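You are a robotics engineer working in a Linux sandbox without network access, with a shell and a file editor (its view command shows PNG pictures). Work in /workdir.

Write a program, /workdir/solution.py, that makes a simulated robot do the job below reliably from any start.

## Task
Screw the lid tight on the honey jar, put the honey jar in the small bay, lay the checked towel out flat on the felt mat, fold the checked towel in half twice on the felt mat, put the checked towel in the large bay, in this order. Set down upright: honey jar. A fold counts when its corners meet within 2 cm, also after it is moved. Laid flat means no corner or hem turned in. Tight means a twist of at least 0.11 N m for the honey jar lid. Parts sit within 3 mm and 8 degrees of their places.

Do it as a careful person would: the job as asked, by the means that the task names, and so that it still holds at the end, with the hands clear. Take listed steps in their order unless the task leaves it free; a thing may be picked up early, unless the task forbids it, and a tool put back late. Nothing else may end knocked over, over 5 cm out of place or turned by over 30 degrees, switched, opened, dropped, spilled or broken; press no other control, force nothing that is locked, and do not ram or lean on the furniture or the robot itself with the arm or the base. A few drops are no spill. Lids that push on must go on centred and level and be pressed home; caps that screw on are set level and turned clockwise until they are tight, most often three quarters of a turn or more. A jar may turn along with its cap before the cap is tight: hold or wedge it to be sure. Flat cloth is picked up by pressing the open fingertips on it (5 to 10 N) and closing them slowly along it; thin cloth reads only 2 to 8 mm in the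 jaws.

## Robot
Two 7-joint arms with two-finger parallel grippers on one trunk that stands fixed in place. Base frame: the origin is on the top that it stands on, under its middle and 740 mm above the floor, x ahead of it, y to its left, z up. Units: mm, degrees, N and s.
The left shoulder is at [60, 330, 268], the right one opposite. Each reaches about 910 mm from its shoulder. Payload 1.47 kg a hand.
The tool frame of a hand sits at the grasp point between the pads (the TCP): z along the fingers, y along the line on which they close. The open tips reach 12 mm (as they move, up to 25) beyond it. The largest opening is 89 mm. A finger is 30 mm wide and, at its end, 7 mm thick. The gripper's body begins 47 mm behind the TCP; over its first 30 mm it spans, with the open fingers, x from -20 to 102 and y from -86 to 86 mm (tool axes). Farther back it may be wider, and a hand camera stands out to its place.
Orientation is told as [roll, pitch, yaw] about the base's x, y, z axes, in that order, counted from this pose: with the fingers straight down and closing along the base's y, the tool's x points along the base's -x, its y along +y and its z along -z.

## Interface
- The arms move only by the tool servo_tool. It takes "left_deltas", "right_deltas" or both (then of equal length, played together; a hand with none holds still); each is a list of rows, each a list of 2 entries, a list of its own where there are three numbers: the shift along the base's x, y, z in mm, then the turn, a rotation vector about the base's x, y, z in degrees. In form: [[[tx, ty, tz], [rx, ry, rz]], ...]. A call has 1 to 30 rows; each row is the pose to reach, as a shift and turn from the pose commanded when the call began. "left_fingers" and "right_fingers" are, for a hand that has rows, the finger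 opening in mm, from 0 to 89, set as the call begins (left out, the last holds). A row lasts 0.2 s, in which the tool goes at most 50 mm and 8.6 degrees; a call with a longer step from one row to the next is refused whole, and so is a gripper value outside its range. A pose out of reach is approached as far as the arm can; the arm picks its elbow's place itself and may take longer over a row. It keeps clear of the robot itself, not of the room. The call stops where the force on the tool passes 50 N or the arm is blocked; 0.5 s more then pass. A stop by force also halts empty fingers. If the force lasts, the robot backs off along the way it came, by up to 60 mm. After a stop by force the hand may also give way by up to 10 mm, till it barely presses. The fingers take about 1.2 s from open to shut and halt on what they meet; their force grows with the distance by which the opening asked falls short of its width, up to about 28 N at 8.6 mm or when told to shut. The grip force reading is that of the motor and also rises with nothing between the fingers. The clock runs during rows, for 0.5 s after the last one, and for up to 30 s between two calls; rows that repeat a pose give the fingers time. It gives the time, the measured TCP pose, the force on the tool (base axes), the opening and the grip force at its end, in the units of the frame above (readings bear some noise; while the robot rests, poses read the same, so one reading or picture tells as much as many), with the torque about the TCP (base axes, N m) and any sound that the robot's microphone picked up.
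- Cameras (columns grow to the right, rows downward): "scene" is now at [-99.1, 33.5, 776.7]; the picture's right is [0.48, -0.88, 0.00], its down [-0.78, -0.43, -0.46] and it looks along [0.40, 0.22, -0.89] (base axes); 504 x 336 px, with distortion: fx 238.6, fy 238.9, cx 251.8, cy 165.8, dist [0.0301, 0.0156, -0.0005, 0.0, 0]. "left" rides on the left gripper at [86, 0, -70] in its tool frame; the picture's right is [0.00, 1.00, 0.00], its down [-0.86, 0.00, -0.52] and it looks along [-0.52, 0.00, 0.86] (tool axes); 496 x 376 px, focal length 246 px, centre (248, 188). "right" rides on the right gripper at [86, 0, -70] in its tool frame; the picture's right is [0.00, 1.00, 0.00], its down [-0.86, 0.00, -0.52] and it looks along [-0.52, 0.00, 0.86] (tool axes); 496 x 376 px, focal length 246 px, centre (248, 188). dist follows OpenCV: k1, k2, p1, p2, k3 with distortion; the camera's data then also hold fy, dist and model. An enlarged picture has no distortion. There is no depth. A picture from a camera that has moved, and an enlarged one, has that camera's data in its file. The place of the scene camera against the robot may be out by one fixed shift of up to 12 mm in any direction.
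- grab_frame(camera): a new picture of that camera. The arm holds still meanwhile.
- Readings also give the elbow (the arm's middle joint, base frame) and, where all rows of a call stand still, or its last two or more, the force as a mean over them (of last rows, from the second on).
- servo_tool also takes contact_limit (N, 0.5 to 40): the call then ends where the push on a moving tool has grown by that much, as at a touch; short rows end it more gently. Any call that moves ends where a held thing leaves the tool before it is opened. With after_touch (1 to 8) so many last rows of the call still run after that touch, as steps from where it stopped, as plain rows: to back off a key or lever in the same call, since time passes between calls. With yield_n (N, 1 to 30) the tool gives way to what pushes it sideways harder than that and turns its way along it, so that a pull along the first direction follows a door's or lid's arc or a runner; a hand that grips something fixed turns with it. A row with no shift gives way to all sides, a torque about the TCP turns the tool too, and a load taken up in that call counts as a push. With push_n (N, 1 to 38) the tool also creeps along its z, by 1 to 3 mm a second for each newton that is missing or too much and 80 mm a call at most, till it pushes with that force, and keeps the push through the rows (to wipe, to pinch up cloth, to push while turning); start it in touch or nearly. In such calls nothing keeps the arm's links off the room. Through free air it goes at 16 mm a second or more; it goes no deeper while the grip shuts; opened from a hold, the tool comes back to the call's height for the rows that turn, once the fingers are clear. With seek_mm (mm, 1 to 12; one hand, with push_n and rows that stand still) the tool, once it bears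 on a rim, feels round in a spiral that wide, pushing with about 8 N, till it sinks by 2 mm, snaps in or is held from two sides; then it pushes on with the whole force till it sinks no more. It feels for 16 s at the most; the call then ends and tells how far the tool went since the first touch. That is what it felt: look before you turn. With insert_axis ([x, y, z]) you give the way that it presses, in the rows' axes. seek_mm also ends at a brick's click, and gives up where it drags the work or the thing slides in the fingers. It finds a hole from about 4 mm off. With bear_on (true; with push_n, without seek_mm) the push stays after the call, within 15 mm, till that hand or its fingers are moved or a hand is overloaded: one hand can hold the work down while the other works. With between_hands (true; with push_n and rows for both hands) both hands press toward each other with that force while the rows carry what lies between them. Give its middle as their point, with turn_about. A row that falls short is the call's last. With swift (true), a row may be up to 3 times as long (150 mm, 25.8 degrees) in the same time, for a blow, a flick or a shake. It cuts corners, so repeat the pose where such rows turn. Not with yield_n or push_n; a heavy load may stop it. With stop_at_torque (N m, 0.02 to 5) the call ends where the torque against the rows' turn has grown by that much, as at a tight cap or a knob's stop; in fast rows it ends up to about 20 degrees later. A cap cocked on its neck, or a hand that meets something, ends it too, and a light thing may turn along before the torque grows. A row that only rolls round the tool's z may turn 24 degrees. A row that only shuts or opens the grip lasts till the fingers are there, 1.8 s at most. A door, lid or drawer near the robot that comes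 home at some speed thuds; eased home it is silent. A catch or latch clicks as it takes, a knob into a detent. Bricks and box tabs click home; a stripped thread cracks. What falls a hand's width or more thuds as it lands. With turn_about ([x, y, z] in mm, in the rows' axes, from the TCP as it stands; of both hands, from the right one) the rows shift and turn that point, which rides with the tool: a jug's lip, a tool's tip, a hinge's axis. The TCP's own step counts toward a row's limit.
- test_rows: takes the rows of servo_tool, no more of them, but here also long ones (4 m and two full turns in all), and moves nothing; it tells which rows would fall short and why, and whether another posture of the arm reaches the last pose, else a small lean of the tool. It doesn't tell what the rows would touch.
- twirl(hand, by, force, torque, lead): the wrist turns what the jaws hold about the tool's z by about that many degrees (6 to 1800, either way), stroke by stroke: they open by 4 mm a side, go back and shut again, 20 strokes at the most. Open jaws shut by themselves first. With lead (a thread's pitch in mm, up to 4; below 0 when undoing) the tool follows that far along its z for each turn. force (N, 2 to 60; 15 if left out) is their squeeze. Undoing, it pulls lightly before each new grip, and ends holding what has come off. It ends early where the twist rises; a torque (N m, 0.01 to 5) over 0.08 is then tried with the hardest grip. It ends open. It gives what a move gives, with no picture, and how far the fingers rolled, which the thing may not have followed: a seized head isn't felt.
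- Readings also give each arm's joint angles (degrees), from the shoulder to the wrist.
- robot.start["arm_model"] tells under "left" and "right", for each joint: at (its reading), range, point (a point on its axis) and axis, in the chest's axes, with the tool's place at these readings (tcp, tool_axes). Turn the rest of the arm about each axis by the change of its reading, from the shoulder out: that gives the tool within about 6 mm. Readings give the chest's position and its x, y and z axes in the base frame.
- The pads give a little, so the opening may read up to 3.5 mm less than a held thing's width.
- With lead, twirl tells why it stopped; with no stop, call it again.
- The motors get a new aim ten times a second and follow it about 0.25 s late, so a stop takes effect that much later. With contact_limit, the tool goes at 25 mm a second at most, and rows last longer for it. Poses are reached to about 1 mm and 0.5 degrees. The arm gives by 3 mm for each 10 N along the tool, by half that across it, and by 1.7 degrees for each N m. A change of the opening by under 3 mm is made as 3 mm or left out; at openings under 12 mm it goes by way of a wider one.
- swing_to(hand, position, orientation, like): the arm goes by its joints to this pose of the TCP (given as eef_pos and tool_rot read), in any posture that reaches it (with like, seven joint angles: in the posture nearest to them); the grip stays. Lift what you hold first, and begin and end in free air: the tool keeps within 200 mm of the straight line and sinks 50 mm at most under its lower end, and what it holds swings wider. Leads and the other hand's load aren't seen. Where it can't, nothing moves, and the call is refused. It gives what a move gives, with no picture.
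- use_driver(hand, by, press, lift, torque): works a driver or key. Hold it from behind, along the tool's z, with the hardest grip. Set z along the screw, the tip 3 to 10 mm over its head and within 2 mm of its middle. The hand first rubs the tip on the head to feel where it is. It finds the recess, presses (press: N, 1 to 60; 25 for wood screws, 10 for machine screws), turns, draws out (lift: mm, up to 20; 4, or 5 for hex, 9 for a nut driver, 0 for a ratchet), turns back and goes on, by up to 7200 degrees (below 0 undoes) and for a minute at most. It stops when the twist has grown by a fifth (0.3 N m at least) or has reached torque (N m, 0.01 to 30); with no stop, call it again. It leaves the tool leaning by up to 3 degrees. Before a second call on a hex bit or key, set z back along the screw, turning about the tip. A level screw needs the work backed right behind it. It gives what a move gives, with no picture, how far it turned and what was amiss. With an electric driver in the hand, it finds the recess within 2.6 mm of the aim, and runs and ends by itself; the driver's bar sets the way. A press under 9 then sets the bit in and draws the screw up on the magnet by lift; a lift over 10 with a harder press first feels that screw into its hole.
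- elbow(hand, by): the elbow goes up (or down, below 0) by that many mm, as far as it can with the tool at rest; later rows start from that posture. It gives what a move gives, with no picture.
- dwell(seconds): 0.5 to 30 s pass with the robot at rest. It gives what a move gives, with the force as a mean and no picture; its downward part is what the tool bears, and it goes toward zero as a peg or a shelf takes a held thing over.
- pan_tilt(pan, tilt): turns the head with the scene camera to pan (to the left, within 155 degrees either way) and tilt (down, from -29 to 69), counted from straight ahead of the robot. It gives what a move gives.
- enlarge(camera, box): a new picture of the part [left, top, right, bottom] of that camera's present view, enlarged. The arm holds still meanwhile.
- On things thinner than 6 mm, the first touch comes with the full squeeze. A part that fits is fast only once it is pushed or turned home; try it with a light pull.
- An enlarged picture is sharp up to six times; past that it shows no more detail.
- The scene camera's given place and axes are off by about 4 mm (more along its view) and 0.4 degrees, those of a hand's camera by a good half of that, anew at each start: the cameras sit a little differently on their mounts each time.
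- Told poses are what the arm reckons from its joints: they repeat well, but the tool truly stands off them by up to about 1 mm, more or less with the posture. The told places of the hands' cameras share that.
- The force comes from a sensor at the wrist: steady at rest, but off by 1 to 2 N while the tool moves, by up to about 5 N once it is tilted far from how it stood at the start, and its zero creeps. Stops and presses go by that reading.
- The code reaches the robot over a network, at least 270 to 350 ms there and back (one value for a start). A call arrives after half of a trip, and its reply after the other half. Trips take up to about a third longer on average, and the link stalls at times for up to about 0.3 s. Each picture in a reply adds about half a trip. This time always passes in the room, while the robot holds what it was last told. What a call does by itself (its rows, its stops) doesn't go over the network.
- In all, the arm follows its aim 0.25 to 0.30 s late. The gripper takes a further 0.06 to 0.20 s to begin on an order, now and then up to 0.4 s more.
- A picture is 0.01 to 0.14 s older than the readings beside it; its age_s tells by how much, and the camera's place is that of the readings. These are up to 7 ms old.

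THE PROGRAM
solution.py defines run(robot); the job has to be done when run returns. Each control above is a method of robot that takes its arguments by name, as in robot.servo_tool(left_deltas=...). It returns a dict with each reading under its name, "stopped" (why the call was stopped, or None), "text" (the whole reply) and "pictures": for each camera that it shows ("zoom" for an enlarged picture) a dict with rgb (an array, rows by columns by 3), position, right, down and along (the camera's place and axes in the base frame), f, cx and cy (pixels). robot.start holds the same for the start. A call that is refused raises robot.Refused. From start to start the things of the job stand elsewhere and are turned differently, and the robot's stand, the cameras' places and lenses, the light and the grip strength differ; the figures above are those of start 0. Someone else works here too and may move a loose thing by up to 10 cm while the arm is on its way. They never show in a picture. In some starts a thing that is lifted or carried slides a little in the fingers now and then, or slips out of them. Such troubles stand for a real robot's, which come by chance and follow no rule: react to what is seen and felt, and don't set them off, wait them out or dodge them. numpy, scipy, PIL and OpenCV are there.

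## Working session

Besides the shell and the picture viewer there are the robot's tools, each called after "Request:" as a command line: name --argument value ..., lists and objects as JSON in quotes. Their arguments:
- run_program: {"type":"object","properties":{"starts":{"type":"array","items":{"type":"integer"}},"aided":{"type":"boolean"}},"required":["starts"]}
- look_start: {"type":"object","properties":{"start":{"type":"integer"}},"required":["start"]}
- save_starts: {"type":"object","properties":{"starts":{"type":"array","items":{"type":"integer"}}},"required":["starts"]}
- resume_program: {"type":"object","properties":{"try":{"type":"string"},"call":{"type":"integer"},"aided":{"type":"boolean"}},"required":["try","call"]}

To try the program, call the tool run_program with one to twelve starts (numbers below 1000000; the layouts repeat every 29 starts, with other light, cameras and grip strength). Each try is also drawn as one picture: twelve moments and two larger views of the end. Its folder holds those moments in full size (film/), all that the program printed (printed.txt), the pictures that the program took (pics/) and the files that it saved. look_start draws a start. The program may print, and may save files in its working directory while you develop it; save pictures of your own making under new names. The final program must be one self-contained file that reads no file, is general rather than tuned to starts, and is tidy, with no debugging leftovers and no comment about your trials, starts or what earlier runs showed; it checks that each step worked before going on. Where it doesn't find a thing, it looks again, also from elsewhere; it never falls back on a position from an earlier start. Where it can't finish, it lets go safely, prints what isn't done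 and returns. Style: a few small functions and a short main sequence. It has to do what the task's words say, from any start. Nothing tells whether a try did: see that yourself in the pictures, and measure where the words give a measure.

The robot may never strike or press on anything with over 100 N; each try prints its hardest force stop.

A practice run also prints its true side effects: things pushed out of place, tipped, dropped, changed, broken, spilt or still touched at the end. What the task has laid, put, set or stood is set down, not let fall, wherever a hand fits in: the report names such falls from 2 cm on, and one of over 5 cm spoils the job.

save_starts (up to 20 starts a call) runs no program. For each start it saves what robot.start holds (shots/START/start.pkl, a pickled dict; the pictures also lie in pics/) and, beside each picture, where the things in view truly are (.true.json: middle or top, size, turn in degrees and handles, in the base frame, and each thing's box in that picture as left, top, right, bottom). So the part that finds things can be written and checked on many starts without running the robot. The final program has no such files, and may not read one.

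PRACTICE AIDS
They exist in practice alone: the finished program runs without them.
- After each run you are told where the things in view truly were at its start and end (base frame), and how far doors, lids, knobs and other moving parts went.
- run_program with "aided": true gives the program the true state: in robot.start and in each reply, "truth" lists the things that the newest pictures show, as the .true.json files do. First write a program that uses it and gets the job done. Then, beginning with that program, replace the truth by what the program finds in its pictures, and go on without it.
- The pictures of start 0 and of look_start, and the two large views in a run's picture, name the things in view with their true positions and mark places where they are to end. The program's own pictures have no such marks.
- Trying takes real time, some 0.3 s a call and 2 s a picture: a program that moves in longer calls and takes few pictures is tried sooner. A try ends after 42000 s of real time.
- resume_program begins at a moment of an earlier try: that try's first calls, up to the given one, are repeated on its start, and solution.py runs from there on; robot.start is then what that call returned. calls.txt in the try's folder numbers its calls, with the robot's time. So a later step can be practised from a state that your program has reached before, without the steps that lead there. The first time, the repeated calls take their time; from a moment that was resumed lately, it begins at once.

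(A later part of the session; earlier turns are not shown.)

```bash
cd /workdir; cat src/e_cloth.py src/g_fold.py src/h_main.py
```

```text
# ---------------------------------------------------------------- handling cloth

PINCH_OPENING, PINCH_FORCE, PAD_INSET = 44, 7, 12
TIP_MIDDLE = np.array([0, 0, FINGER_REACH])
LANE = 320
VARIANT = {}


def see_towel(rig, table):
    """The outline of the whole towel, seen from high above the mat."""
    park(rig, "right")
    shifts = [(140, -40, 410, 180), (150, -200, 430, 170), (60, 60, 410, 200)]
    finder = lambda picture: find_towel(picture, table, table.mat.at(0, -100), 550)
    return search(rig, "left", "towel", finder, np.add(shifts, [*table.mat.centre, 0, 0]))


def see_tip(rig, hand, table, near, toward):
    """Hover by the towel's furthest point that way until it is seen close to the hand; give the outline there."""
    for _ in range(5):
        spot = near + direction(bearing(hand, near)) * max(30, 290 - radius(hand, near))
        outline = find_towel(look(rig, hand, spot, 220), table, near, 190)
        tip = near - 110 * unit(toward) if outline is None else tip_of(outline, toward)[0]
        if np.linalg.norm(tip - near) < 75:
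            return outline
        near = tip
    raise Trouble("no corner of the towel was found")


def holding(hand, point, yaw, pinched=None, axis=None):
    """A pose with the finger ends at the point, turned to the yaw as far as the wrist allows."""
    yaw = np.clip(yaw, bearing(hand, point) + 15, bearing(hand, point) + 345)
    return tips_at(reach(hand, np.add(point, [0, 0, FINGER_REACH]), yaw, axis), point[:2], point[2], pinched)


def pinching(hand, xy, closing, about=None):
    """The pose in which both finger ends lie on cloth at this place and close that way."""
    yaw = yaw_along(across(closing), bearing(hand, xy) + 180 if about is None else about)
    return holding(hand, [*xy, MAT_TOP + LAYER], yaw, axis=closing)


def tips(rig, hand):
    pose = rig.pose(hand)
    return pose[:3] + tip_offset(pose, rig.pinched[hand])


def between_tips(rig):
    return (tips(rig, "left") + tips(rig, "right")) / 2


def span_of(rig):
    return np.linalg.norm(tips(rig, "left") - tips(rig, "right"))


def press(rig, hand, low, opening, force):
    """Come down from above with this opening and bear on the cloth."""
    if np.linalg.norm(low[:2] - rig.pose(hand)[:2]) > 200:
        travel(rig, hand, placed(low, z=CLEAR_HEIGHT))
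    rig.go(hand, placed(low, z=low[2] + 75), fingers=opening)
    rig.go(hand, low, step=30)
    rig.grip([hand], opening, rows=3, push_n=force)


def rise(rig, hands, by):
    """Raise the hands, also past the stop that comes when cloth slides out of them."""
    goals = {hand: [rig.pose(hand) + [0, 0, by, 0, 0, 0]] for hand in hands}
    if rig.move(goals, step=25, may_stop=True):
        rig.move(goals, step=25, may_stop=True)


def nip(rig, hand):
    """Close the fingers along the cloth that they bear on; tell whether it then hangs on."""
    rig.grip([hand], 0, rows=2, push_n=PINCH_FORCE)
    rise(rig, [hand], 14)
    rig.pinched[hand] = touching_point(rig.pose(hand))
    if rig.width(hand) < 1.3:
        release(rig, [hand])
    return hand in rig.pinched


def pinch(rig, hand, low, opening=PINCH_OPENING):
    press(rig, hand, low, opening, PINCH_FORCE)
    return nip(rig, hand)


def release(rig, hands, opening=PINCH_OPENING):
    rig.grip(hands, opening, rows=3)
    rise(rig, hands, 45)
    for hand in hands:
        rig.pinched.pop(hand, None)


def slip_off(rig, hands):
    """Open a little and draw the fingers back along themselves, so that the cloth stays as it lies."""
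    rig.grip(hands, 22, rows=3)
    goals = {hand: [rig.pose(hand) - [*(75 * tool_axes(rig.pose(hand))[:, 2]), 0, 0, 0]] for hand in hands}
    if rig.move(goals, step=20, may_stop=True):
        rig.move(goals, step=20, may_stop=True)
    for hand in hands:
        del rig.pinched[hand]


def pinch_tip(rig, hand, table, near, toward, ridge):
    """Take hold of the towel's furthest point that way.

    The fingers close along one of its sides, since cloth that is pushed on the bias
    shears instead of buckling; a narrow tip is taken across.
    """
    for attempt in range(4):
        near, sides = tip_of(see_tip(rig, hand, table, near, toward), toward)
        opening = PINCH_OPENING + 6 * attempt
        closing, other = sorted(sides, key=lambda side: abs(side @ ridge))
        spot = near + closing * (opening / 2 + 9) + across(closing) * np.sign(across(closing) @ other) * PAD_INSET
        if closing @ other > 0.55 and attempt % 2 == 0:
            closing, spot = across(unit(closing + other)), near + 30 * unit(closing + other)
        if pinch(rig, hand, pinching(hand, spot, closing), opening):
            return
    raise Trouble("the towel's corner could not be pinched")


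def check_pinches(rig):
    for hand in rig.pinched:
        if rig.width(hand) < 0.7:
            raise Trouble(f"the towel slipped from the {hand} hand")


def carry(rig, ways, turn=0, **options):
    """Take the finger ends of each hand through its points, turning the hands meanwhile."""
    poses = {}
    for hand, points in ways.items():
        corners = np.array([tips(rig, hand), *points], float)
        shares = np.linspace(0, 1, 3 * len(points) + 1)[1:]
        path = np.stack([np.interp(shares, np.linspace(0, 1, len(corners)), column) for column in corners.T], -1)
        yaw = rig.pose(hand)[5]
        poses[hand] = [holding(hand, point, yaw + turn * share, rig.pinched[hand]) for point, share in zip(path, shares)]
    rig.move(poses, **options)
    check_pinches(rig)


def carry_edge(rig, middles, span, **options):
    """Carry the cloth with the hands side by side, the point between them passing through the middles."""
    turn = 90 - heading(tips(rig, "left") - tips(rig, "right"))
    ways = {hand: [np.add(middle, [0, SIDE[hand] * span / 2, 0]) for middle in middles] for hand in HANDS}
    carry(rig, ways, turn, **options)


def shift_pair(rig, middles, turn=0, **options):
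    """Move both hands as one, the point between their finger ends passing through the middles."""
    shares = np.linspace(0, turn, len(middles) + 1)[1:]
    rig.move({hand: [swivel(rig.pose(hand), between_tips(rig), middle, [0, 0, share]) for middle, share in zip(middles, shares)]
              for hand in HANDS}, **options)
    check_pinches(rig)


def hang_between(rig, middle, most):
    """Lift the cloth with both hands and draw them apart until it is taut; tell how far apart they got."""
    carry_edge(rig, [middle], min(span_of(rig), most) - 12)
    more = np.array([0, (most - span_of(rig)) / 2, 0, 0, 0, 0])
    rig.move({hand: [rig.pose(hand) + SIDE[hand] * more] for hand in HANDS}, contact_limit=2.5, may_stop=True)
    check_pinches(rig)
    print("span", span_of(rig))
    return span_of(rig)


def drop_end(rig, hand):
    carry(rig, {hand: [[*tips(rig, hand)[:2], 25]]})
    release(rig, [hand])
# ---------------------------------------------------------------- folding and stowing the towel

STRIP_SIZE, PACKET_SIZE = (TOWEL_SIZE[0] / 2, TOWEL_SIZE[1]), (TOWEL_SIZE[0] / 2, TOWEL_SIZE[1] / 2)
CLAMP_DEPTH = 30


def see_side(rig, hand, table, near, outward, height, yaw, level=MAT_TOP):
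    """The middle of the towel's side that faces outward, the way it truly faces, and the outline."""
    outline = find_towel(look(rig, hand, near, height, yaw), table, near, 1.3 * height + 40, level)
    if outline is None:
        raise Trouble("the towel was not where it had been")
    ends = [corner_of(outline, 0.6 * outward + way * across(outward))[0] for way in (1, -1)]
    middle, outward = sum(ends) / 2, across(unit(ends[1] - ends[0]))
    close = outline[(np.abs((outline - middle) @ across(outward)) < 25) & ((outline - middle) @ outward > -45)]
    if not len(close):
        raise Trouble("the towel's side is not straight")
    print("side", ends)
    return middle + outward * np.median((close - middle) @ outward), outward, outline


def check_size(rig, table, size, name):
    outline = see_towel(rig, table)
    box = Box(outline)
    print(name, box.centre, box.size, cv2.contourArea(np.float32(outline)) / box.size.prod())
    if not box.measures(size, 45):
        raise Trouble(f"the {name} fold is not even")
    return box


def fold_lengthwise(rig, table, corners):
    """Lift the towel by the middles of its short sides, so that the halves hang together, and lay it down again."""
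    for hand in HANDS:
        middle, yaw = (corners[1, SIDE[hand]] + corners[-1, SIDE[hand]]) / 2, 180 + 90 * SIDE[hand]
        middle, outward, _ = see_side(rig, hand, table, middle, SIDE[hand] * LEFTWARD, 160, yaw)
        if not pinch(rig, hand, pinching(hand, middle - PAD_INSET * outward, across(outward), yaw)):
            raise Trouble("the towel's side could not be pinched")
    x, y, _ = between_tips(rig)
    span = hang_between(rig, [x, y, 180], span_of(rig) + 8) - 3
    carry_edge(rig, [[table.edge + 45, y, 180], [table.edge + 45, y, 50]], span)
    carry_edge(rig, [[table.edge - 130, y, 30], [table.edge - 200, y, MAT_TOP + 5]], span, step=25)
    release(rig, HANDS, 30)
    return check_size(rig, table, STRIP_SIZE, "first")


def pinch_hems(rig, hem, outward):
    """Pinch both layers at the strip's open side, and tell whether the lower one came along.

    A pinch takes only what it touches. So the near corners of the fingers draw the upper
    hem back, and the hand then rocks onto their far corners, which land on the lower hem.
    """
    yaw = 180 + heading(outward)
    press(rig, "left", leaning(hem - 13 * outward, -outward, 7, yaw, MAT_TOP + 2 * LAYER), PINCH_OPENING, 4)
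    rig.go("left", rig.pose("left") - [*(VARIANT.get("drag", 20) * outward), 0, 0, 0, 0], step=6, push_n=4)
    rig.go("left", leaning(hem - VARIANT.get("far", 3) * outward, outward, 18, yaw), turn=6, rest=2, push_n=PINCH_FORCE)
    rig.picture("left")
    if not nip(rig, "left"):
        return False
    rise(rig, ["left"], 36)
    picture = rig.picture("left")
    rise(rig, ["left"], -36)
    shade = View(picture, hem - 22 * outward, 7, MAT_TOP).rgb[..., 0].mean() / np.percentile(picture["rgb"][..., 0], 90)
    print("beneath", shade, rig.width("left"))
    if shade > 0.38:
        release(rig, ["left"])
    return "left" in rig.pinched


def hold_middle(rig, table, strip):
    """Take the strip by its middle: the hems in the left hand, the crease in the right."""
    for _ in range(2):
        hem, outward, outline = see_side(rig, "left", table, strip.at(strip.size[0] / 2 - 20, 0), AHEAD, 230, 180, 5)
        if pinch_hems(rig, hem, outward):
            break
    else:
        raise Trouble("the strip's hems could not be pinched")
    depth = ((hem - outline[np.abs((outline - hem) @ across(outward)) < 25]) @ outward).max()
    low = leaning(hem - (depth - 9) * outward, -outward, 17, 360 + heading(outward))
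    travel(rig, "right", low + [-60, -120, 120, 0, 0, 0])
    rig.go("right", low + [-25, 0, 75, 0, 0, 0], fingers=PINCH_OPENING)
    if not pinch(rig, "right", low):
        raise Trouble("the strip's crease could not be pinched")


def fold_across(rig, table, strip):
    """Lift the strip by its middle and lay it down doubled, with the new crease to the left."""
    hold_middle(rig, table, strip)
    x, y, _ = between_tips(rig)
    shift_pair(rig, [[x, y, 80]], step=30)
    apart = unit(tips(rig, "right") - tips(rig, "left"))
    rig.go("right", rig.pose("right") + [*(20 * apart), 0, 0, 0], contact_limit=1.5, may_stop=True)
    shift_pair(rig, [[x, y, 250]], step=30)
    x, end = table.edge - 160, max(200, table.mat.centre[1] - 45)
    shift_pair(rig, [[x, end - 280, 240]], -heading(-apart), rest=3)
    rig.picture("left")
    shift_pair(rig, [[x, end - 150, 140], [x, end - 45, 45]], step=25)
    slant = {"left": VARIANT.get("slant", 45), "right": 15}
    rig.move({hand: [swivel(rig.pose(hand), tips(rig, hand), [tips(rig, hand)[0], end, 20], [-slant[hand], 0, 0])]
              for hand in HANDS}, step=12, turn=6)
    slip_off(rig, HANDS)
    rig.go("right", rig.pose("right") + [-30, -150, 50, 0, 0, 0])
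    return check_size(rig, table, PACKET_SIZE, "second")


def scooping(crease, outward, inset, z, opening=70):
    """The slanted pose in which the lower finger ends this far in from the crease, at this height."""
    slant = VARIANT.get("tilt", 52)
    pose = np.array([0, 0, 0, *(slant * across(outward)), 90 + heading(outward)])
    axes = tool_axes(pose)
    finger = [0, np.sign(axes[:2, 1] @ outward) * (opening / 2 + 7), FINGER_REACH - 13 * (max(opening - 22, 0) / 67) ** 2]
    return pose + np.append([*(crease - inset * outward), z] - axes @ finger, [0, 0, 0])


def smooth_packet(rig, packet):
    """Stroke the top layer away from the second crease, so that it wraps the inner layers tightly."""
    low = pinching("left", packet.at(35, 20), packet.axes[1], 180)
    press(rig, "left", placed(low, z=low[2] + 3 * LAYER), PINCH_OPENING, 4)
    rig.go("left", rig.pose("left") - [*(VARIANT.get("stroke", 12) * packet.axes[1]), 0, 0, 0, 0], step=4, push_n=4)
    rise(rig, ["left"], 45)


def clamp_packet(rig, table, packet):
    """Slide a finger under the second crease and take all four layers flat between the pads."""
    for push in (32, 42, 50):
        crease, outward, _ = see_side(rig, "left", table, packet.at(0, packet.size[1] / 2 - 20), LEFTWARD, 170, 180, 9)
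        at = lambda *place: scooping(crease - VARIANT.get("side", 25) * across(outward), outward, *place)
        rig.go("left", at(-45, 90), at(-18, MAT_TOP + 12), fingers=70)
        floor = lower(rig, "left", at(-18, MAT_TOP - 4), 2) - at(-18, 0)[2]
        rig.go("left", at(push + VARIANT.get("push", 0), floor + 0.7), step=10)
        rig.picture("left")
        for opening in (30, 0):
            rig.go("left", at(push + VARIANT.get("push", 0), floor + 7, opening), fingers=opening, step=6, rest=2)
        rig.picture("left")
        print("clamp", floor, rig.width("left"))
        rig.pinched["left"] = TIP_MIDDLE
        if 3.2 < rig.width("left") < 6:
            return outward
        slip_off(rig, ["left"])
    raise Trouble("the folded towel could not be gripped")


def lift_packet(rig, outward):
    start = tips(rig, "left")[:2]
    carry(rig, {"left": [[*(start - inset * outward), z] for inset, z in ((20, 90), (80, 190), (100, 310))]}, step=30)


def lay_in_bay(rig, tray):
    """Lay the hanging towel in the large bay, drawing it over the near wall, which keeps its layers together."""
    wall, aside = -TRAY_SIZE[0] / 2, VARIANT.get("side", 25) - 10
    path = [[*tray.at(wall + ahead, aside), z] for ahead, z in ((-30, 290), (-30, 240), (10, 228), (75, 185), (205, 75), (270, 20))]
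    rig.swing("left", holding("left", path[0], 270 + heading(tray.axes[0]), TIP_MIDDLE))
    rig.call("dwell", seconds=1.5)
    carry(rig, {"left": path[1:]}, step=20)
    slip_off(rig, ["left"])
    look(rig, "left", tray.at(LARGE_BAY + 80, 0), 240, 180)
# ---------------------------------------------------------------- the job

def let_go(rig):
    """Put down whatever the hands hold, and raise them."""
    for hand in list(rig.taken):
        if holds_jar(rig, hand):
            withdraw(rig, hand)
            start, here = rig.taken[hand], rig.pose(hand)
            rig.go(hand, placed(here, z=165), placed(start, [400, (here[1] + start[1]) / 2], 165), placed(start, z=165))
            set_down(rig, hand, "jar", start)
    rig.taken.clear()
    for hand in [hand for hand in rig.pinched if rig.width(hand) < 0.7]:
        release(rig, [hand])
        park(rig, hand)
    if len(rig.pinched) == 2:
        carry_edge(rig, [[LANE, 60, 300], [LANE, 60, 60]], max(span_of(rig) - 40, 130))
    for hand in rig.pinched if len(rig.pinched) == 1 else []:
        park(rig, OTHER[hand])
        carry(rig, {hand: [[*tips(rig, hand)[:2], 330], [LANE, 60, 450], [LANE, 60, 60]]})
    if rig.pinched:
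        release(rig, list(rig.pinched))
    for hand in HANDS:
        open_up(rig, hand)


def keep_trying(rig, tries, step, *args):
    """Do a step; after trouble let go and begin it anew."""
    for left in reversed(range(tries)):
        try:
            return step(rig, *args)
        except Trouble as trouble:
            print(f"{step.__name__}: {trouble}")
            let_go(rig)
            if not left:
                raise


def fold_and_stow(rig, mat, tray):
    strip = fold_lengthwise(rig, mat, tray, spread(rig, mat, tray))
    stow_towel(rig, tray, fold_across(rig, mat, tray, strip))
```

```bash
cd /workdir; cat src/b_vision.py src/d_jar.py
```

```text
# ---------------------------------------------------------------- seeing

def colour_cast(rgb):
    """How much too warm the picture is, judged by its coolest parts: the table and the mat."""
    pixels = cv2.blur(np.float32(rgb), (5, 5))[::3, ::3]
    pixels = pixels[pixels[..., 1] > 60] + 8
    return np.percentile(np.log(pixels[:, 0] / pixels[:, 1]), 10) + 0.22 if len(pixels) else 0.0


class View:
    """A picture redrawn as a map of one level: rows along x, columns along y."""

    def __init__(self, picture, centre, half, z, step=1.0):
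        self.step, self.origin = step, np.asarray(centre[:2], float) - half
        self.z, self.camera = z, np.asarray(picture["position"])
        rows, columns = np.mgrid[:int(2 * half / step), :int(2 * half / step)]
        self.xy = self.origin + step * np.stack([rows, columns], -1)
        ray = np.dstack([self.xy, np.full(rows.shape, z)]) - picture["position"]
        depth = np.maximum(ray @ picture["along"], 1)
        u = np.float32(ray @ picture["right"] / depth * picture["f"] + picture["cx"] - 0.5)
        v = np.float32(ray @ picture["down"] / depth * picture["f"] + picture["cy"] - 0.5)
        clear = np.full(picture["rgb"].shape[:2], 255, np.uint8)
        for finger in picture["fingers"]:
            cv2.fillPoly(clear, [finger], 0)
        self.seen = cv2.remap(clear, u, v, cv2.INTER_LINEAR) == 255
        self.rgb = cv2.remap(np.float32(picture["rgb"]), u, v, cv2.INTER_LINEAR, borderMode=cv2.BORDER_REPLICATE)
        logs = np.log(cv2.GaussianBlur(self.rgb, (0, 0), 1.0 / step) + 8)
        cast = colour_cast(picture["rgb"])
        self.red = logs[..., 0] - logs[..., 1] - cast
        self.blue = logs[..., 2] - logs[..., 1] + 0.6 * cast

    def outline(self, mask):
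        """The points round the largest patch of the mask, or None."""
        contours, _ = cv2.findContours(np.uint8(mask), cv2.RETR_EXTERNAL, cv2.CHAIN_APPROX_NONE)
        if not contours:
            return None
        return self.origin + self.step * max(contours, key=cv2.contourArea)[:, 0, ::-1]

    def opened(self, mask, size):
        """The mask without what is narrower than the size."""
        brush = np.ones((round(size / self.step) | 1,) * 2, np.uint8)
        return cv2.morphologyEx(np.uint8(mask), cv2.MORPH_OPEN, brush) > 0

    def within(self, polygon):
        mask = np.zeros(self.seen.shape, np.uint8)
        cv2.fillConvexPoly(mask, np.int32(np.round((polygon - self.origin) / self.step))[:, ::-1], 1)
        return mask > 0

    def sight(self, height):
        """Where the camera's lines of sight to the map pass that height."""
        return self.xy + (self.camera[:2] - self.xy) * (height - self.z) / (self.camera[2] - self.z)

    def behind(self, columns):
        """What is seen through upright columns, each given by its middle, radius, bottom and top."""
        mask = np.zeros(self.seen.shape, bool)
        for centre, size, bottom, top in columns:
            low, high = self.sight(bottom), self.sight(min(top, self.camera[2] - 1))
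            share = ((centre - low) * (high - low)).sum(-1) / np.maximum(((high - low) ** 2).sum(-1), 1e-6)
            mask |= np.linalg.norm(low + np.clip(share, 0, 1)[..., None] * (high - low) - centre, axis=-1) < size
        return mask

    def mean_round(self, layer, size):
        brush = cv2.getStructuringElement(cv2.MORPH_ELLIPSE, (round(size / self.step) | 1,) * 2)
        return cv2.filter2D(np.float32(layer), -1, brush / brush.sum())


class Box:
    """A rectangle on the table, its first axis pointing away from the robot, its second to the left."""

    def __init__(self, points):
        corners = cv2.boxPoints(cv2.minAreaRect(np.float32(points))).astype(float)
        ahead = max(np.roll(corners, 1, 0) - corners, key=lambda side: unit(side)[0])
        self.axes = np.array([unit(ahead), direction(heading(ahead) + 90)])
        self.centre = corners.mean(0)
        self.size = np.ptp(corners @ self.axes.T, axis=0)

    def at(self, ahead, left):
        return self.centre + np.array([ahead, left]) @ self.axes

    def corners(self):
        return [self.at(*self.size / 2 * [ahead, left]) for ahead in (1, -1) for left in (1, -1)]

    def local(self, points):
        return (np.asarray(points)[..., :2] - self.centre) @ self.axes.T

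    def measures(self, size, slack):
        return np.abs(np.sort(self.size) - np.sort(size)).max() < slack


class Table:
    """Where the mat and the tray are, and how far ahead the table ends."""

    def __init__(self, mat, tray):
        self.mat, self.tray = mat, tray
        self.edge = mat.at(MAT_SIZE[0] / 2 + 30, 0)[0]


def lid_match(picture, near, half, z):
    """How well a gold circle of the lid's size shows at this height, and the middle of its top."""
    view = View(picture, near, half + 35, z, 0.5 if half < 150 else 1.0)
    smooth = cv2.GaussianBlur(view.rgb, (0, 0), 0.6 / view.step)
    dx, dy = np.gradient(smooth, view.step, axis=(0, 1))
    edge = ((dx + 1j * dy) ** 2).sum(-1) / ((dx**2 + dy**2).sum(-1) + 60)
    span = np.arange(-30, 30.1, view.step)
    spoke = span[:, None] + 1j * span
    ring = np.exp(-0.5 * ((np.abs(spoke) - LID_WIDTH / 2) / 0.6) ** 2)
    ring = ring / ring.sum() * np.exp(2j * np.angle(spoke))
    roundness = cv2.filter2D(edge.real, -1, ring.real) + cv2.filter2D(edge.imag, -1, ring.imag)
    roundness *= view.mean_round((view.red > -0.1) & (view.red < 0.3), 40) > 0.75
    best = np.unravel_index(roundness.argmax(), roundness.shape)
    return roundness[best], np.append(view.xy[best], z)


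def find_lid(picture, near, half, levels=(LID_HEIGHT, LID_ON_JAR)):
    """The middle of the lid's top, at the level where it shows best, or None."""
    score, top = max((lid_match(picture, near, half, z) for z in levels), key=lambda match: match[0] - match[1][2] / 900)
    return top if score > 0.62 else None


def find_jar(picture, near, half, lid=None):
    """Roughly the middle of the standing jar, open or closed, or None. A lid elsewhere is left out."""
    filled, crowded = [], []
    for z in (6, 22, 38, 54):
        view = View(picture, near, half + 60, z, 1.0 if half < 150 else 2.0)
        warm = np.clip((view.red + 0.17) / 0.16, 0, 1) * (view.seen & ~view.behind(PEDESTALS + lid_column(lid)))
        filled.append(view.mean_round(warm * table_area(view), 48))
        crowded.append(view.mean_round(np.maximum(warm, ~view.seen), 110))
    score = np.min(filled, 0) * (np.mean(crowded, 0) < 0.55)
    best = np.unravel_index(score.argmax(), score.shape)
    summit = (score > score[best] - 0.08) & (np.linalg.norm(view.xy - view.xy[best], axis=-1) < 25)
    return view.xy[summit].mean(0) if score[best] > 0.6 else None


def find_honey(picture, near, lid):
    """The middle of the honey that shows through the jar's mouth, or None."""
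    view = View(picture, near, 50, HONEY_LEVEL, 0.5)
    amber = np.where(view.seen & (view.red > 0.15) & ~view.behind(lid_column(lid)), view.red - view.blue, 0)
    core = view.mean_round(amber, 16)
    close = np.linalg.norm(view.xy - view.xy[np.unravel_index(core.argmax(), core.shape)], axis=-1) < 28
    patch = view.opened(close & (amber > 0.72 * core.max()), 5)
    return view.xy[patch].mean(0) if core.max() > 1.0 and 400 < patch.sum() * view.step**2 < 1700 else None


def lid_column(top):
    return [] if top is None else [(top[:2], LID_WIDTH / 2 + 7, top[2] - LID_HEIGHT - 4, top[2] + 4)]


def table_area(view, known=()):
    """Where the table and the mat lie, with all that is on them. Points known to be on the table count in."""
    bare = view.opened(view.seen & (view.red < -0.08) & (view.rgb[..., 1] > 50), 12)
    _, labels, stats, _ = cv2.connectedComponentsWithStats(np.uint8(bare))
    wide = bare & (stats[labels, cv2.CC_STAT_AREA] * view.step**2 > 4000)
    points = np.float32(np.vstack([view.xy[wide], *known]))
    return view.within(cv2.convexHull(points)[:, 0]) if len(points) else wide


def find_mat(picture):
    view = View(picture, picture["position"], 750, MAT_TOP, 1.5)
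    outline = view.outline(view.opened(view.seen & (view.red < -0.08) & (view.blue < -0.07), 10))
    mat = None if outline is None else Box(outline)
    return mat if mat and mat.measures(MAT_SIZE, 25) else None


def find_tray(picture):
    """The tray's rim, with its first axis pointing to the end that has the small bay."""
    view = View(picture, picture["position"], 500, TRAY_HEIGHT)
    outline = view.outline(view.opened(view.seen & table_area(view) & (view.red > 0) & (view.blue < -0.2), 9))
    tray = None if outline is None else Box(outline)
    if not tray or not tray.measures(TRAY_SIZE, 14):
        return None
    if tray.size[1] > tray.size[0]:
        tray.axes = np.array([tray.axes[1], -tray.axes[0]])
    along, across = np.moveaxis(tray.local(view.xy), -1, 0)
    ridges = np.abs(np.dstack(np.gradient(cv2.GaussianBlur(view.rgb[..., 1], (0, 0), 2))) @ tray.axes[0])
    ends = [ridges[(np.abs(along - end * TRAY_DIVIDER) < 20) & (np.abs(across) < 80)].mean() for end in (1, -1)]
    tray.axes *= np.sign(ends[0] - ends[1])
    return tray


def find_towel(picture, table, near, half, z=MAT_TOP):
    """The towel's outline on the table, or None."""
    view = View(picture, near, half, z, 1.0 if half < 250 else 1.5)
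    cloth = view.seen & table_area(view, table.mat.corners()) & (view.red > -0.06) & ~view.behind(PEDESTALS)
    for height in (0, TRAY_HEIGHT / 2, TRAY_HEIGHT):
        cloth &= (np.abs(table.tray.local(view.sight(height))) > np.array(TRAY_SIZE) / 2 + 10).any(-1)
    _, labels = cv2.connectedComponents(np.uint8(view.opened(cloth, 3)))
    striped = np.bincount(labels[cloth & (view.red > 0.3)], minlength=labels.max() + 1) * view.step**2 > 150
    return view.outline(striped[labels] & (labels > 0))


def sides_from(outline, toward, start, end):
    """The outline's furthest point that way, and its stretches between these distances from it."""
    ring = np.roll(outline, -np.argmax(outline @ toward), axis=0)
    sides = []
    for way in (ring, ring[::-1]):
        gone = np.maximum.accumulate(np.linalg.norm(way - ring[0], axis=1))
        sides.append(way[(gone >= min(start, gone[-1] / 2)) & (gone <= end)])
    return ring[0], sides


def tip_of(outline, toward):
    """The outline's furthest point that way, and the directions of the two sides that leave it."""
    tip, sides = sides_from(outline, toward, 20, 60)
    return tip, [unit(side[-1] - tip) for side in sides]


def corner_of(outline, toward):
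    """Where the two sides at the outline's furthest point that way meet, and how much cloth is missing there."""
    tip, sides = sides_from(outline, toward, 50, 110)
    normals = np.array([across(unit(side[-1] - side[0])) for side in sides])
    if abs(np.linalg.det(normals)) < 0.7:
        return tip, 100.0
    corner = np.linalg.solve(normals, [normal @ side.mean(0) for normal, side in zip(normals, sides)])
    return corner, np.linalg.norm(outline - corner, axis=1).min()


def upper_flap(picture, outline):
    """Of the two flaps of a towel laid down by its diagonal: the hand on the upper one's side, and its tip."""
    flaps = {hand: tip_of(outline, np.array([1, 0.5 * SIDE[hand]])) for hand in HANDS}
    left, right = flaps["left"][0], flaps["right"][0]
    between = outline[(outline[:, 1] < left[1]) & (outline[:, 1] > right[1]) & (outline[:, 0] > min(left[0], right[0]) - 120)]
    if left[1] - right[1] < 80 or not len(between):
        return ("left" if left[1] + right[1] > 0 else "right"), max(left, right, key=lambda tip: tip[0])
    view = View(picture, between[between[:, 0].argmin()] - [48, 0], 32, MAT_TOP)
    slope = np.dstack(np.gradient(view.red))
    strength = np.linalg.norm(slope, axis=-1) + 1e-9
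    # Where the flaps overlap, the stripes run along the hems of the upper one.
    agreement = lambda hand: sum((strength**2 * np.exp(-(slope @ side / strength / 0.2) ** 2)).sum() for side in flaps[hand][1])
    hand = max(HANDS, key=agreement)
    print("flaps", left, right, [round(agreement(h), 1) for h in HANDS])
    return hand, flaps[hand][0]
# ---------------------------------------------------------------- the jar

LID_LOOSE, LID_TIGHT = 67.0, 64.0
TWIST_WANTED = 0.15
JAR_VIEWPOINTS = [(420, -230, 330, 190), (400, -360, 330, 150), (330, -80, 330, 220), (430, 0, 330, 180)]


def locate(rig, hand, name, finder, near=None, turn=180):
    """Find the thing, and hover over it until it is seen right under the hand."""
    for first in range(6):
        if near is None:
            viewpoints = np.roll(JAR_VIEWPOINTS, -(first // 2), axis=0)
            near = search(rig, hand, name, lambda picture: finder(picture, (310, -200), 290), viewpoints)
        seen = finder(look(rig, hand, near, CLEAR_HEIGHT, bearing(hand, near) + turn), near, 110)
        if seen is not None and np.linalg.norm(seen[:2] - near[:2]) < 20:
            return seen
        near = seen
    raise Trouble(f"the {name} was not found from close by")


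def lid_on_jar(picture, near, half):
    return find_lid(picture, near, half, [LID_ON_JAR])


def holds_jar(rig, hand):
    return 44 < rig.width(hand) < 56


def check_holds(rig, hand, name):
    if not holds_jar(rig, hand):
        raise Trouble(f"the {name} is not in the {hand} hand")


def grasp(rig, hand, name, xy, top, tips):
    """Take a round thing from above, with the finger ends at the given height."""
    pose = reach(hand, [*xy[:2], tips + FINGER_REACH], rig.pose(hand)[5])
    rig.go(hand, tips_at(pose, xy[:2], top + 12), fingers=72)
    low = tips_at(pose, xy[:2], tips)
    if lower(rig, hand, low, 6) > low[2] + 4:
        raise Trouble(f"the fingers landed on something at the {name}")
    rig.grip([hand], 0)
    check_holds(rig, hand, name)
    rig.taken[hand] = rig.pose(hand)
    return rig.pose(hand)


def set_down(rig, hand, name, pose):
    """Lower the held thing to about this pose, and let go once it stands."""
    rig.go(hand, placed(pose, z=pose[2] + 18))
    check_holds(rig, hand, name)
    lower(rig, hand, placed(pose, z=pose[2] - 10), 2.5)
    open_up(rig, hand)


def open_up(rig, hand):
    rig.grip([hand], 70)
    rig.taken.pop(hand, None)
    withdraw(rig, hand)


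def clear_spots(mat):
    """Places beside the mat that suit both arms, the best first."""
    edge = mat.at(0, -MAT_SIZE[1] / 2)[1]
    return [np.array([x, min(edge - 45, -130) - y]) for y in (0, 70, 140) for x in (350, 385, 315)]


def make_room(rig, mat, lid):
    """Find the open jar, and see that the hand can stand upright over it and get at the lid."""
    finder = lambda picture, near, half: find_jar(picture, near, half, lid)
    jar = locate(rig, "right", "jar", finder)
    if radius("right", jar) > 255 and np.linalg.norm(jar - lid[:2]) > 125:
        return jar
    spot = max(clear_spots(mat), key=lambda spot: min(np.linalg.norm(spot - lid[:2]), 140))
    start = grasp(rig, "right", "jar", jar, JAR_HEIGHT, 22)
    end = placed(start, start[:2] + spot - jar)
    rig.go("right", placed(start, z=start[2] + 25), rest=1)
    rig.go("right", placed(end, z=end[2] + 25), step=30)
    set_down(rig, "right", "jar", end)
    return spot


def aim_lid(rig, held, lid, jar):
    """Carry the lid to the jar, and tell where the jar's mouth is."""
    for _ in range(4):
        shift = np.append(jar - lid[:2] - 25 * tool_axes(held)[:2, 0], 130)
        rig.go("right", held + np.append(shift, [0, 0, 0]))
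        check_holds(rig, "right", "lid")
        picture, top = rig.picture("right"), lid + shift
        seen = find_jar(picture, jar, 130, top)
        if seen is None:
            break
        if np.linalg.norm(seen - jar) < 20:
            # The jaws centre the lid, so its seeming offset between them is the camera's error.
            sideways, in_hand = tool_axes(held)[:2, 1], find_lid(picture, top, 10, [top[2]])
            error = 0 if in_hand is None else (in_hand[:2] - rig.pose("right")[:2]) @ sideways
            mouth = find_honey(picture, seen, top)
            return (seen if mouth is None else mouth) - error * sideways
        jar = seen
    raise Trouble("the jar was not where it had been")


def seat_lid(rig, seat):
    """Lower the lid on the neck and feel for the place where it sinks; tell whether it did."""
    rig.go("right", placed(seat, z=seat[2] + 18))
    if lower(rig, "right", placed(seat, z=seat[2] - 3), 2.5) > seat[2] + 2:
        rig.grip(["right"], 0, rows=3, push_n=6, seek_mm=7, insert_axis=[0, 0, -1])
    check_holds(rig, "right", "lid")
    return abs(rig.pose("right")[2] - seat[2] + 3) < 6


def put_lid_on(rig, mat):
    """Lay the lid on the jar, unless it is there already, and tell where the jar stands."""
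    lid = locate(rig, "right", "lid", find_lid)
    if lid[2] == LID_ON_JAR:
        return lid[:2]
    jar = make_room(rig, mat, lid)
    lid = locate(rig, "right", "lid", lambda *view: find_lid(*view, [LID_HEIGHT]), lid)
    held = grasp(rig, "right", "lid", lid, LID_HEIGHT, 1.5)
    rig.go("right", placed(held, held[:2] + 30 * direction(bearing("right", held)), held[2] + 100))
    for _ in range(3):
        jar = aim_lid(rig, held, lid, jar)
        if seat_lid(rig, placed(held, held[:2] + jar - lid[:2], held[2] + LID_LOOSE - LID_HEIGHT)):
            open_up(rig, "right")
            return jar
        withdraw(rig, "right")
    raise Trouble("the lid did not sink on the neck")


def run_lid_down(rig, jar):
    """Turn the lid down its thread and lift the jar by it."""
    lid = locate(rig, "right", "lid on the jar", lid_on_jar, jar, turn=335)
    empty = rig.read("right", "force")[2]
    grasp(rig, "right", "lid", lid, LID_LOOSE, LID_LOOSE - LID_HEIGHT + 1)
    rig.grip(["right"], 0, rows=2, push_n=4)
    for _ in range(2):
        rig.call("servo_tool", right_deltas=[[[0, 0, 0], [0, 0, -14 * row]] for row in range(1, 11)], push_n=4)
    standing = rig.taken["right"] = rig.pose("right") * [1, 1, 1, 0, 0, 1]
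    rig.go("right", placed(standing, z=standing[2] + 10), rest=3)
    if empty - rig.read("right", "force")[2] < 1.1:
        raise Trouble("the lid did not take the thread")
    return standing


def twist(rig):
    rig.grip(["right"], 0, rows=4)
    return rig.read("right", "ft_torque")[2]


def turn_lid_tight(rig):
    """Turn the lid of the jar that the left hand holds until the wrist feels enough twist."""
    check_holds(rig, "left", "jar")
    slack = twist(rig)
    for _ in range(24):
        if rig.read("right", "joint angles")[6] > 152:
            rig.grip(["right"], 66)
            rig.go("right", rig.pose("right") + [0, 0, 0, 0, 0, 80])
            rig.grip(["right"], 0)
        rig.call("servo_tool", right_deltas=[[[0, 0, -0.03 * row], [0, 0, -3 * row]] for row in range(1, 7)],
                 stop_at_torque=0.13)
        if abs(twist(rig) - slack) > TWIST_WANTED:
            return
    raise Trouble("the lid did not get tight")


def close_jar(rig, mat):
    """Screw the lid on with the right hand while the left holds the jar, and tell where it stands."""
    park(rig, "left")
    standing = run_lid_down(rig, put_lid_on(rig, mat))
    spot = clear_spots(mat)[0]
    rig.go("right", placed(standing, z=105), placed(standing, spot, 105), placed(standing, spot, 205), step=30)
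    check_holds(rig, "right", "jar")
    side = np.array([*spot, 150, -89.8, 0, 270])
    beside = placed(side, spot + [0, 120], 210)
    rig.swing("left", beside, like=[35, 10, 0, 145, 115, 79, 23])
    side[5] = beside[5] = yaw_along([0, 1], rig.pose("left")[5])
    try:
        rig.go("left", placed(side, spot + [0, 60]), side, fingers=80)
        rig.grip(["left"], 0)
        turn_lid_tight(rig)
    finally:
        rig.grip(["left"], 80)
        rig.go("left", placed(side, spot + [0, 60]), beside)
    set_down(rig, "right", "jar", placed(rig.pose("right") * [1, 1, 1, 0, 0, 1], z=standing[2]))
    return spot


def stow_jar(rig, tray, jar):
    """Stand the closed jar in the small bay."""
    park(rig, "right")
    tray = locate_tray(rig, tray.centre)
    bay = tray.at(SMALL_BAY, 0)
    lid = locate(rig, "left", "jar", lid_on_jar, jar)
    start = grasp(rig, "left", "jar", lid, LID_TIGHT, 24)
    end = np.array([*bay, start[2] + TRAY_FLOOR, *start[3:5], yaw_along(tray.axes[0], 180)])
    rig.go("left", placed(start, z=165), rest=1)
    rig.go("left", placed(end, [400, (lid[1] + bay[1]) / 2], 165), placed(end, z=165), rest=1)
    rig.go("left", placed(end, z=end[2] + TRAY_HEIGHT + 5))
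    if lower(rig, "left", placed(end, z=end[2] + 18), 3) > end[2] + 22:
        raise Trouble("the jar met something above the bay")
    set_down(rig, "left", "jar", end)
    if find_lid(look(rig, "left", bay, CLEAR_HEIGHT + 20, end[5]), bay, 20, [LID_TIGHT + TRAY_FLOOR]) is None:
        raise Trouble("the jar is not seen standing in the small bay")
    return tray
```

```bash
cd /workdir; cat src/f_towel.py dev.py tmp/job.py tmp/exp3.py tmp/sol_019.py tmp/lg.sh; cat tmp/st.py
```

```text
# ---------------------------------------------------------------- spreading the towel

DIAGONAL_SPAN, LONG_EDGE_SPAN = 455, 350


def towel_place(table):
    """The middle of the flat towel's near edge: far out and to the right, clear of the left arm's foot."""
    ahead, left = table.mat.at(MAT_SIZE[0] / 2 - TOWEL_SIZE[0] - 10, (TOWEL_SIZE[1] - MAT_SIZE[1]) / 2 + 10)
    return np.array([max(ahead, 132), left])


def take_heap(rig, table):
    """Pinch the towel where it juts out most, and tell with which hand."""
    outline = see_towel(rig, table)
    middle = outline.mean(0)
    hand = "left" if middle[1] > -60 else "right"
    park(rig, OTHER[hand])
    handy = np.array([radius(hand, point) > 250 and point[0] < table.edge - 15 for point in outline])
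    point = outline[np.argmax(np.linalg.norm(outline - middle, axis=1) * handy)]
    pinch_tip(rig, hand, table, point, unit(point - middle), across(direction(bearing(hand, point))))
    return hand


def take_tail(rig, hand, table):
    """Let the towel hang from one hand, draw it out along the table, and pinch its tail with the other."""
    side, top = SIDE[hand], np.array([LANE, -150 * SIDE[hand], 560])
    turn = bearing(hand, top) + 180 + 45 * side - rig.pose(hand)[5]
    carry(rig, {hand: [[LANE, tips(rig, hand)[1] * 0.5, 330], top]}, turn, rest=4)
    carry(rig, {hand: [[LANE, 230 * side, 270], [LANE, 490 * side, 150]]})
    pinch_tip(rig, OTHER[hand], table, np.array([LANE, 70.0 * side]), -side * LEFTWARD, LEFTWARD)


def hold_diagonal(rig, table):
    """End with two opposite corners in the hands: the tail of a freely hanging cloth is a corner."""
    hand = take_heap(rig, table)
    for _ in range(6):
        take_tail(rig, hand, table)
        if span_of(rig) > 330 and hang_between(rig, [LANE + 40, 0, 320], DIAGONAL_SPAN + 15) > DIAGONAL_SPAN:
            return
        if tips(rig, OTHER[hand])[2] < 100:
            carry_edge(rig, [[LANE + 40, 0, 320]], span_of(rig) - 12)
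        release(rig, [hand])
        park(rig, hand)
        hand = OTHER[hand]
    raise Trouble("the towel did not come untangled")


def hold_long_edge(rig, table):
    """Lay the towel down by its diagonal, so that both other corners show, and swap to the upper one."""
    span, line = span_of(rig), table.edge - 250
    carry_edge(rig, [[line + 300, 0, 320], [line + 300, 0, 130]], span)
    carry_edge(rig, [[line, 0, 80]], span, step=30)
    picture = rig.overview()
    outline = find_towel(picture, table, (line + 150, 0), 180)
    if outline is None:
        raise Trouble("the towel's flaps were not seen")
    hand, tip = upper_flap(picture, outline)
    drop_end(rig, hand)
    pinch_tip(rig, hand, table, tip, np.array([1, 0.4 * SIDE[hand]]), unit(tip - tips(rig, OTHER[hand])[:2]))


def lay_outward(rig, table):
    """Draw the towel, held by a long edge, out over the table until that edge hangs over the far side."""
    near, y = towel_place(table)
    span = hang_between(rig, [LANE, y, 310], TOWEL_SIZE[1] - 10) - 4
    if span < LONG_EDGE_SPAN:
        raise Trouble("the hands do not hold a long edge")
    carry_edge(rig, [[215, y, 300]], span, rest=2)
    carry_edge(rig, [[345, y, 180], [table.edge + 45, y, 40]], span, step=30)
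    release(rig, HANDS)


def see_near_corners(rig, table):
    """The corners of the towel's near edge, and whether both lie out flat."""
    corners, missing = {}, []
    for hand in HANDS:
        near, toward = [table.edge - 215, towel_place(table)[1] + SIDE[hand] * TOWEL_SIZE[1] / 2], SIDE[hand] * LEFTWARD - AHEAD
        corners[hand], gap = corner_of(see_tip(rig, hand, table, np.array(near), toward), toward)
        missing.append(gap)
    print("near", corners, missing)
    return corners, max(missing) < 8 and abs(np.linalg.norm(corners["left"] - corners["right"]) - TOWEL_SIZE[1]) < 25


def draw_in(rig, table, corners):
    """Press on the near corners and slide the towel in over the table's edge, which combs out the far ones."""
    ways = {}
    for hand in HANDS:
        inset = PAD_INSET * (AHEAD - SIDE[hand] * LEFTWARD)
        start = corners[hand] + inset
        end = towel_place(table) + SIDE[hand] * (TOWEL_SIZE[1] / 2 + 2) * LEFTWARD + inset
        yaw = bearing(hand, end) + 180
        low = holding(hand, [*start, MAT_TOP + LAYER], yaw, np.array([0, 0, FINGER_REACH]))
        press(rig, hand, low, 0, 5)
        ways[hand] = [holding(hand, [*xy, MAT_TOP], yaw, np.array([0, 0, FINGER_REACH])) for xy in np.linspace(start, end, 5)[1:]]
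    rig.move(ways, step=12, push_n=5)
    rise(rig, HANDS, 45)


def flat_corners(outline):
    """The towel's corners by (far or near, left or right), and whether it lies flat."""
    found = {(ahead, left): corner_of(outline, np.array([ahead, left])) for ahead in (1, -1) for left in (1, -1)}
    share = cv2.contourArea(np.float32(outline)) / np.prod(TOWEL_SIZE)
    print("flat", round(share, 3), found)
    return {key: corner for key, (corner, _) in found.items()}, share > 0.95 and max(gap for _, gap in found.values()) < 10


def spread(rig, table):
    """Lay the towel out flat on the mat, and tell where its corners are."""
    hold_diagonal(rig, table)
    hold_long_edge(rig, table)
    for _ in range(4):
        lay_outward(rig, table)
        edge, smooth = see_near_corners(rig, table)
        ahead = -1
        if smooth:
            draw_in(rig, table, edge)
            corners, flat = flat_corners(see_towel(rig, table))
            if flat:
                return corners
            edge, ahead = {hand: corners[1, SIDE[hand]] for hand in HANDS}, 1
        for hand in HANDS:
            pinch_tip(rig, hand, table, edge[hand], np.array([0.6 * ahead, SIDE[hand]]), LEFTWARD)
    raise Trouble("the towel does not lie flat")


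"""development harness: builds the program from src/ and logs every call"""
import sys, glob, time, json, numpy as np, cv2, os
np.set_printoptions(precision=1,suppress=True,linewidth=200)
def build(files=None):
    files=files or sorted(glob.glob('/workdir/src/*.py'))
    return '\n\n'.join(open(f).read().strip('\n')+'\n' for f in files)
def load():
    import types
    src=build();open('built.py','w').write(src)
    m=types.ModuleType('built');exec(compile(src,os.path.abspath('built.py'),'exec'),m.__dict__);return m
class Late(Exception):pass
class Spy:
    def __init__(s,robot,limit=1e9):
        s.limit=limit
        s.r=robot;s.start=robot.start;s.Refused=robot.Refused;s.f=open('log.txt','w');s.n=0;s.t0=time.time();s.truth={};s.last={}
        s.note(robot.start);s.s=dict(robot.start)
    def note(s,o):
        for t in o.get('truth',[]): s.truth[t['name']]=t
    def log(s,*a): print(*a,file=s.f,flush=True)
    def __getattr__(s,name):
        def f(**k):
            s.n+=1
            if time.time()-s.t0>s.limit:raise Late()
            fr=sys._getframe(1);who=[]
            while fr and len(who)<2:
                if fr.f_code.co_name not in('call','move','go','grip','swing','picture','f','<lambda>'):who.append(fr.f_code.co_name)
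                fr=fr.f_back
            try:o=getattr(s.r,name)(**k)
            except s.Refused as e:
                s.log(s.n,name,who,'REFUSED',e,{a:b for a,b in k.items() if 'deltas' not in a});raise
            s.note(o);s.s.update(o)
            hs=[h for h in('left','right') if h+'_deltas' in k or k.get('hand')==h]
            opt=' '.join(f'{a}={b}' for a,b in k.items() if a not in('left_deltas','right_deltas','position','orientation','like','hand'))
            s.log(f"#{s.n} t={s.s.get('time',0):.1f} r={time.time()-s.t0:.0f} {name} {'<'.join(who)} {opt}")
            if name!='test_rows':
              for h in hs:
                g=lambda n:np.array(o[h+'_'+n])
                s.log(f"      {h[0]} {g('eef_pos')} {g('tool_rot').round().astype(int)} F{g('force')} T{o[h+'_ft_torque']} w={o[h+'_gripper_width']}/{o[h+'_grasp_force']} el{g('elbow').round().astype(int)} j7={int(g('joint angles')[6])}")
            for l in o['text'].split('\n'):
                if not l.startswith(('time','left_','right_','chest','head pan','taken','left joints','right joints','stops so')) and 'f, cx' not in l and 'changed by as much' not in l: s.log('      !',l)
            for n,t in s.truth.items():
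                if n=='checked towel': d=f"{np.array(t['own_corners']).astype(int).tolist()} open={t['lies_open']} top={t['top_z']:.0f}"
                else: d=f"{np.array(t.get('centre',t.get('top'))).astype(int).tolist()} yaw={t['yaw']:.0f} tilt={t.get('tilt')}"
                if s.last.get(n)!=d and n!='candle': s.log('      *',n,d)
                s.last[n]=d
            for c,p in o.get('pictures',{}).items():
                os.makedirs('my',exist_ok=True)
                cv2.imwrite(f'my/{s.n:03d}_{c}.png',p['rgb'][...,::-1])
                json.dump({**{a:(b.tolist() if hasattr(b,'tolist') else b) for a,b in p.items() if a!='rgb'},'truth':s.truth,'who':who,'state':{a:b for a,b in s.s.items() if a.startswith(('left_','right_'))}},open(f'my/{s.n:03d}_{c}.json','w'))
            return o
        return f
import json,sys
def q(*jobs): json.dump([j if isinstance(j,dict) else {'do':j} for j in jobs],open('/workdir/tmp/queue.json','w'))
SPADE='''
crease=np.array([387.,220.5]);outward=direction(87.7)
def spade(inset,z,tilt,w=89):
    p=np.array([0,0,0,*(tilt*across(outward)),90+heading(outward)]);A=tool_axes(p);s=np.sign(A[:2,1]@outward)
    p[:3]=np.array([*(crease-inset*outward),z+7*np.sin(np.radians(tilt))])-A@[0,s*w/2,FINGER_REACH-13*(max(w-22,0)/67)**2];return p
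zoom=lambda:rig.call('enlarge',camera='left',box=[40,110,330,330])
'''
PROP=SPADE+'''
along=-across(outward)
def prop(inset,z,side=-60,w=70,lean=22):
    p=np.array([0,0,0,*(10*across(outward)+lean*across(-along)),360+heading(along)]);A=tool_axes(p);s=np.sign(A[:2,1]@outward)
    p[:3]=np.array([*(crease-inset*outward+side*along),z+1.2])-A@[-15*np.sign(A[2,0]),s*w/2,FINGER_REACH-13*(max(w-22,0)/67)**2];return p
'''
LAY='''
rig.pinched['left']=TIP_MIDDLE
def lay(path,y=600):
    for p in path:
        carry(rig,{'left':[[x,y,z] for x,z in p]},step=20);truth(str(p[-1]))
    slip_off(rig, ["left"])
    look(rig, "left", table.tray.at(LARGE_BAY + 80, 0), 240, 180);truth('end')
'''
import numpy as np,json
def go(M,rig,spy):
    Q=json.load(open('/workdir/tmp/queue.json'));job=Q.pop(0);json.dump(Q,open('/workdir/tmp/queue.json','w'));M.print(job.get("v",""))
    def box(c,size):return M.Box([np.array(c[:2])+np.array(size)/2*[a,b] for a in(1,-1) for b in(1,-1)])
    c=np.array(job.get('mat',[315,160]));table=M.Table(box(c,M.MAT_SIZE),box(c+[10,425],M.TRAY_SIZE))
    M.VARIANT.update(job.get('v',{}))
    def C():return np.array(spy.truth['checked towel']['own_corners'])
    def truth(tag=''):
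        t=spy.truth['checked towel'];M.print(tag,str(C().astype(int).tolist()).replace(' ',''),t['lies_open'],t['top_z'],'gap',int(max(np.linalg.norm(a-b) for a in C() for b in C())))
    exec(job['do'],{**vars(M),**locals()})
import sys,os,traceback,time;sys.path.insert(0,'/workdir');sys.path.insert(0,'/workdir/tmp')
import dev, numpy as np
STARTS=[2,3,5,6,7,8,10,12,13,16,22,23]
def run(robot):
    M=dev.load();spy=dev.Spy(robot,limit=85*60);rig=M.Rig(spy)
    M.print=lambda *a:(print(*a) if str(a[0]).startswith(('TROUBLE','VARIANT','DONE')) or ':' in str(a[0]) else None,spy.log('>>>',*a))
    k=STARTS.index(int(os.getcwd().split('start')[-1]))
    stagger,peel=[(0,20),(10,0),(4,12)][k%3]
    S=[(60,8),(80,5),(80,8),(70,7)]
    M.VARIANT.update(stagger=stagger,peel=peel,comb=k%2,scoops=(S*2)[k//3:k//3+3]);M.print('VARIANT',M.VARIANT)
    def attempt(n,step,*a):
        try:return M.keep_trying(rig,n,step,*a)
        except M.Trouble as t:M.print('TROUBLE',t,[f.name for f in traceback.extract_tb(t.__traceback__)][2:])
    try:
        mat,tray=M.survey(rig)
        jar=attempt(3,M.close_jar,mat)
        if jar is not None:tray=attempt(2,M.stow_jar,tray,jar) or tray
        attempt(3,M.fold_and_stow,mat,tray)
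        M.print('DONE')
    except dev.Late:M.print('TROUBLE late')
#!/bin/bash
# lg.sh run start from to : compact log
awk -v a=$3 -v b=$4 '/^#/{n=substr($1,2)+0} n>=a&&n<=b' /workdir/runs/$1_start$2/log.txt | grep -v "bay\|felt mat\|gift tray\|candle" | sed -E 's/ el\[[^]]*\]//; s/ T\[[^]]*\]//; s/ r=[0-9]+//; s/servo_tool //; s/checked towel //; s/; the commanded.*//; s/_fingers//g; s/, /,/g' | tr -s ' ' | tr '\n' ' ' | sed 's/#/\n#/g'; echo
# st.py run pattern : truth of the towel at pictures taken by functions matching pattern
import sys,glob,json,re,numpy as np
run,pat=sys.argv[1:3]
for d in sorted(glob.glob(f'/workdir/runs/{run}_start*'),key=lambda d:int(d.split('start')[-1])):
    lines=open(d+'/log.txt').read().split('\n');last='';n=''
    for l in lines:
        if l.startswith('#'):n=l.split()[0]
        if 'checked towel' in l and l.strip().startswith('*'):last=l.split('checked towel')[1]
        if l.startswith('>>>') and re.search(pat,l):
            c=np.array(json.loads(last.split(' open')[0]));D=[int(np.linalg.norm(c[i]-c[j])) for i,j in((0,1),(1,2),(2,3),(3,0))]
            print(d.split('start')[-1],n,l.split()[1],last.replace(', ',','),D)
```

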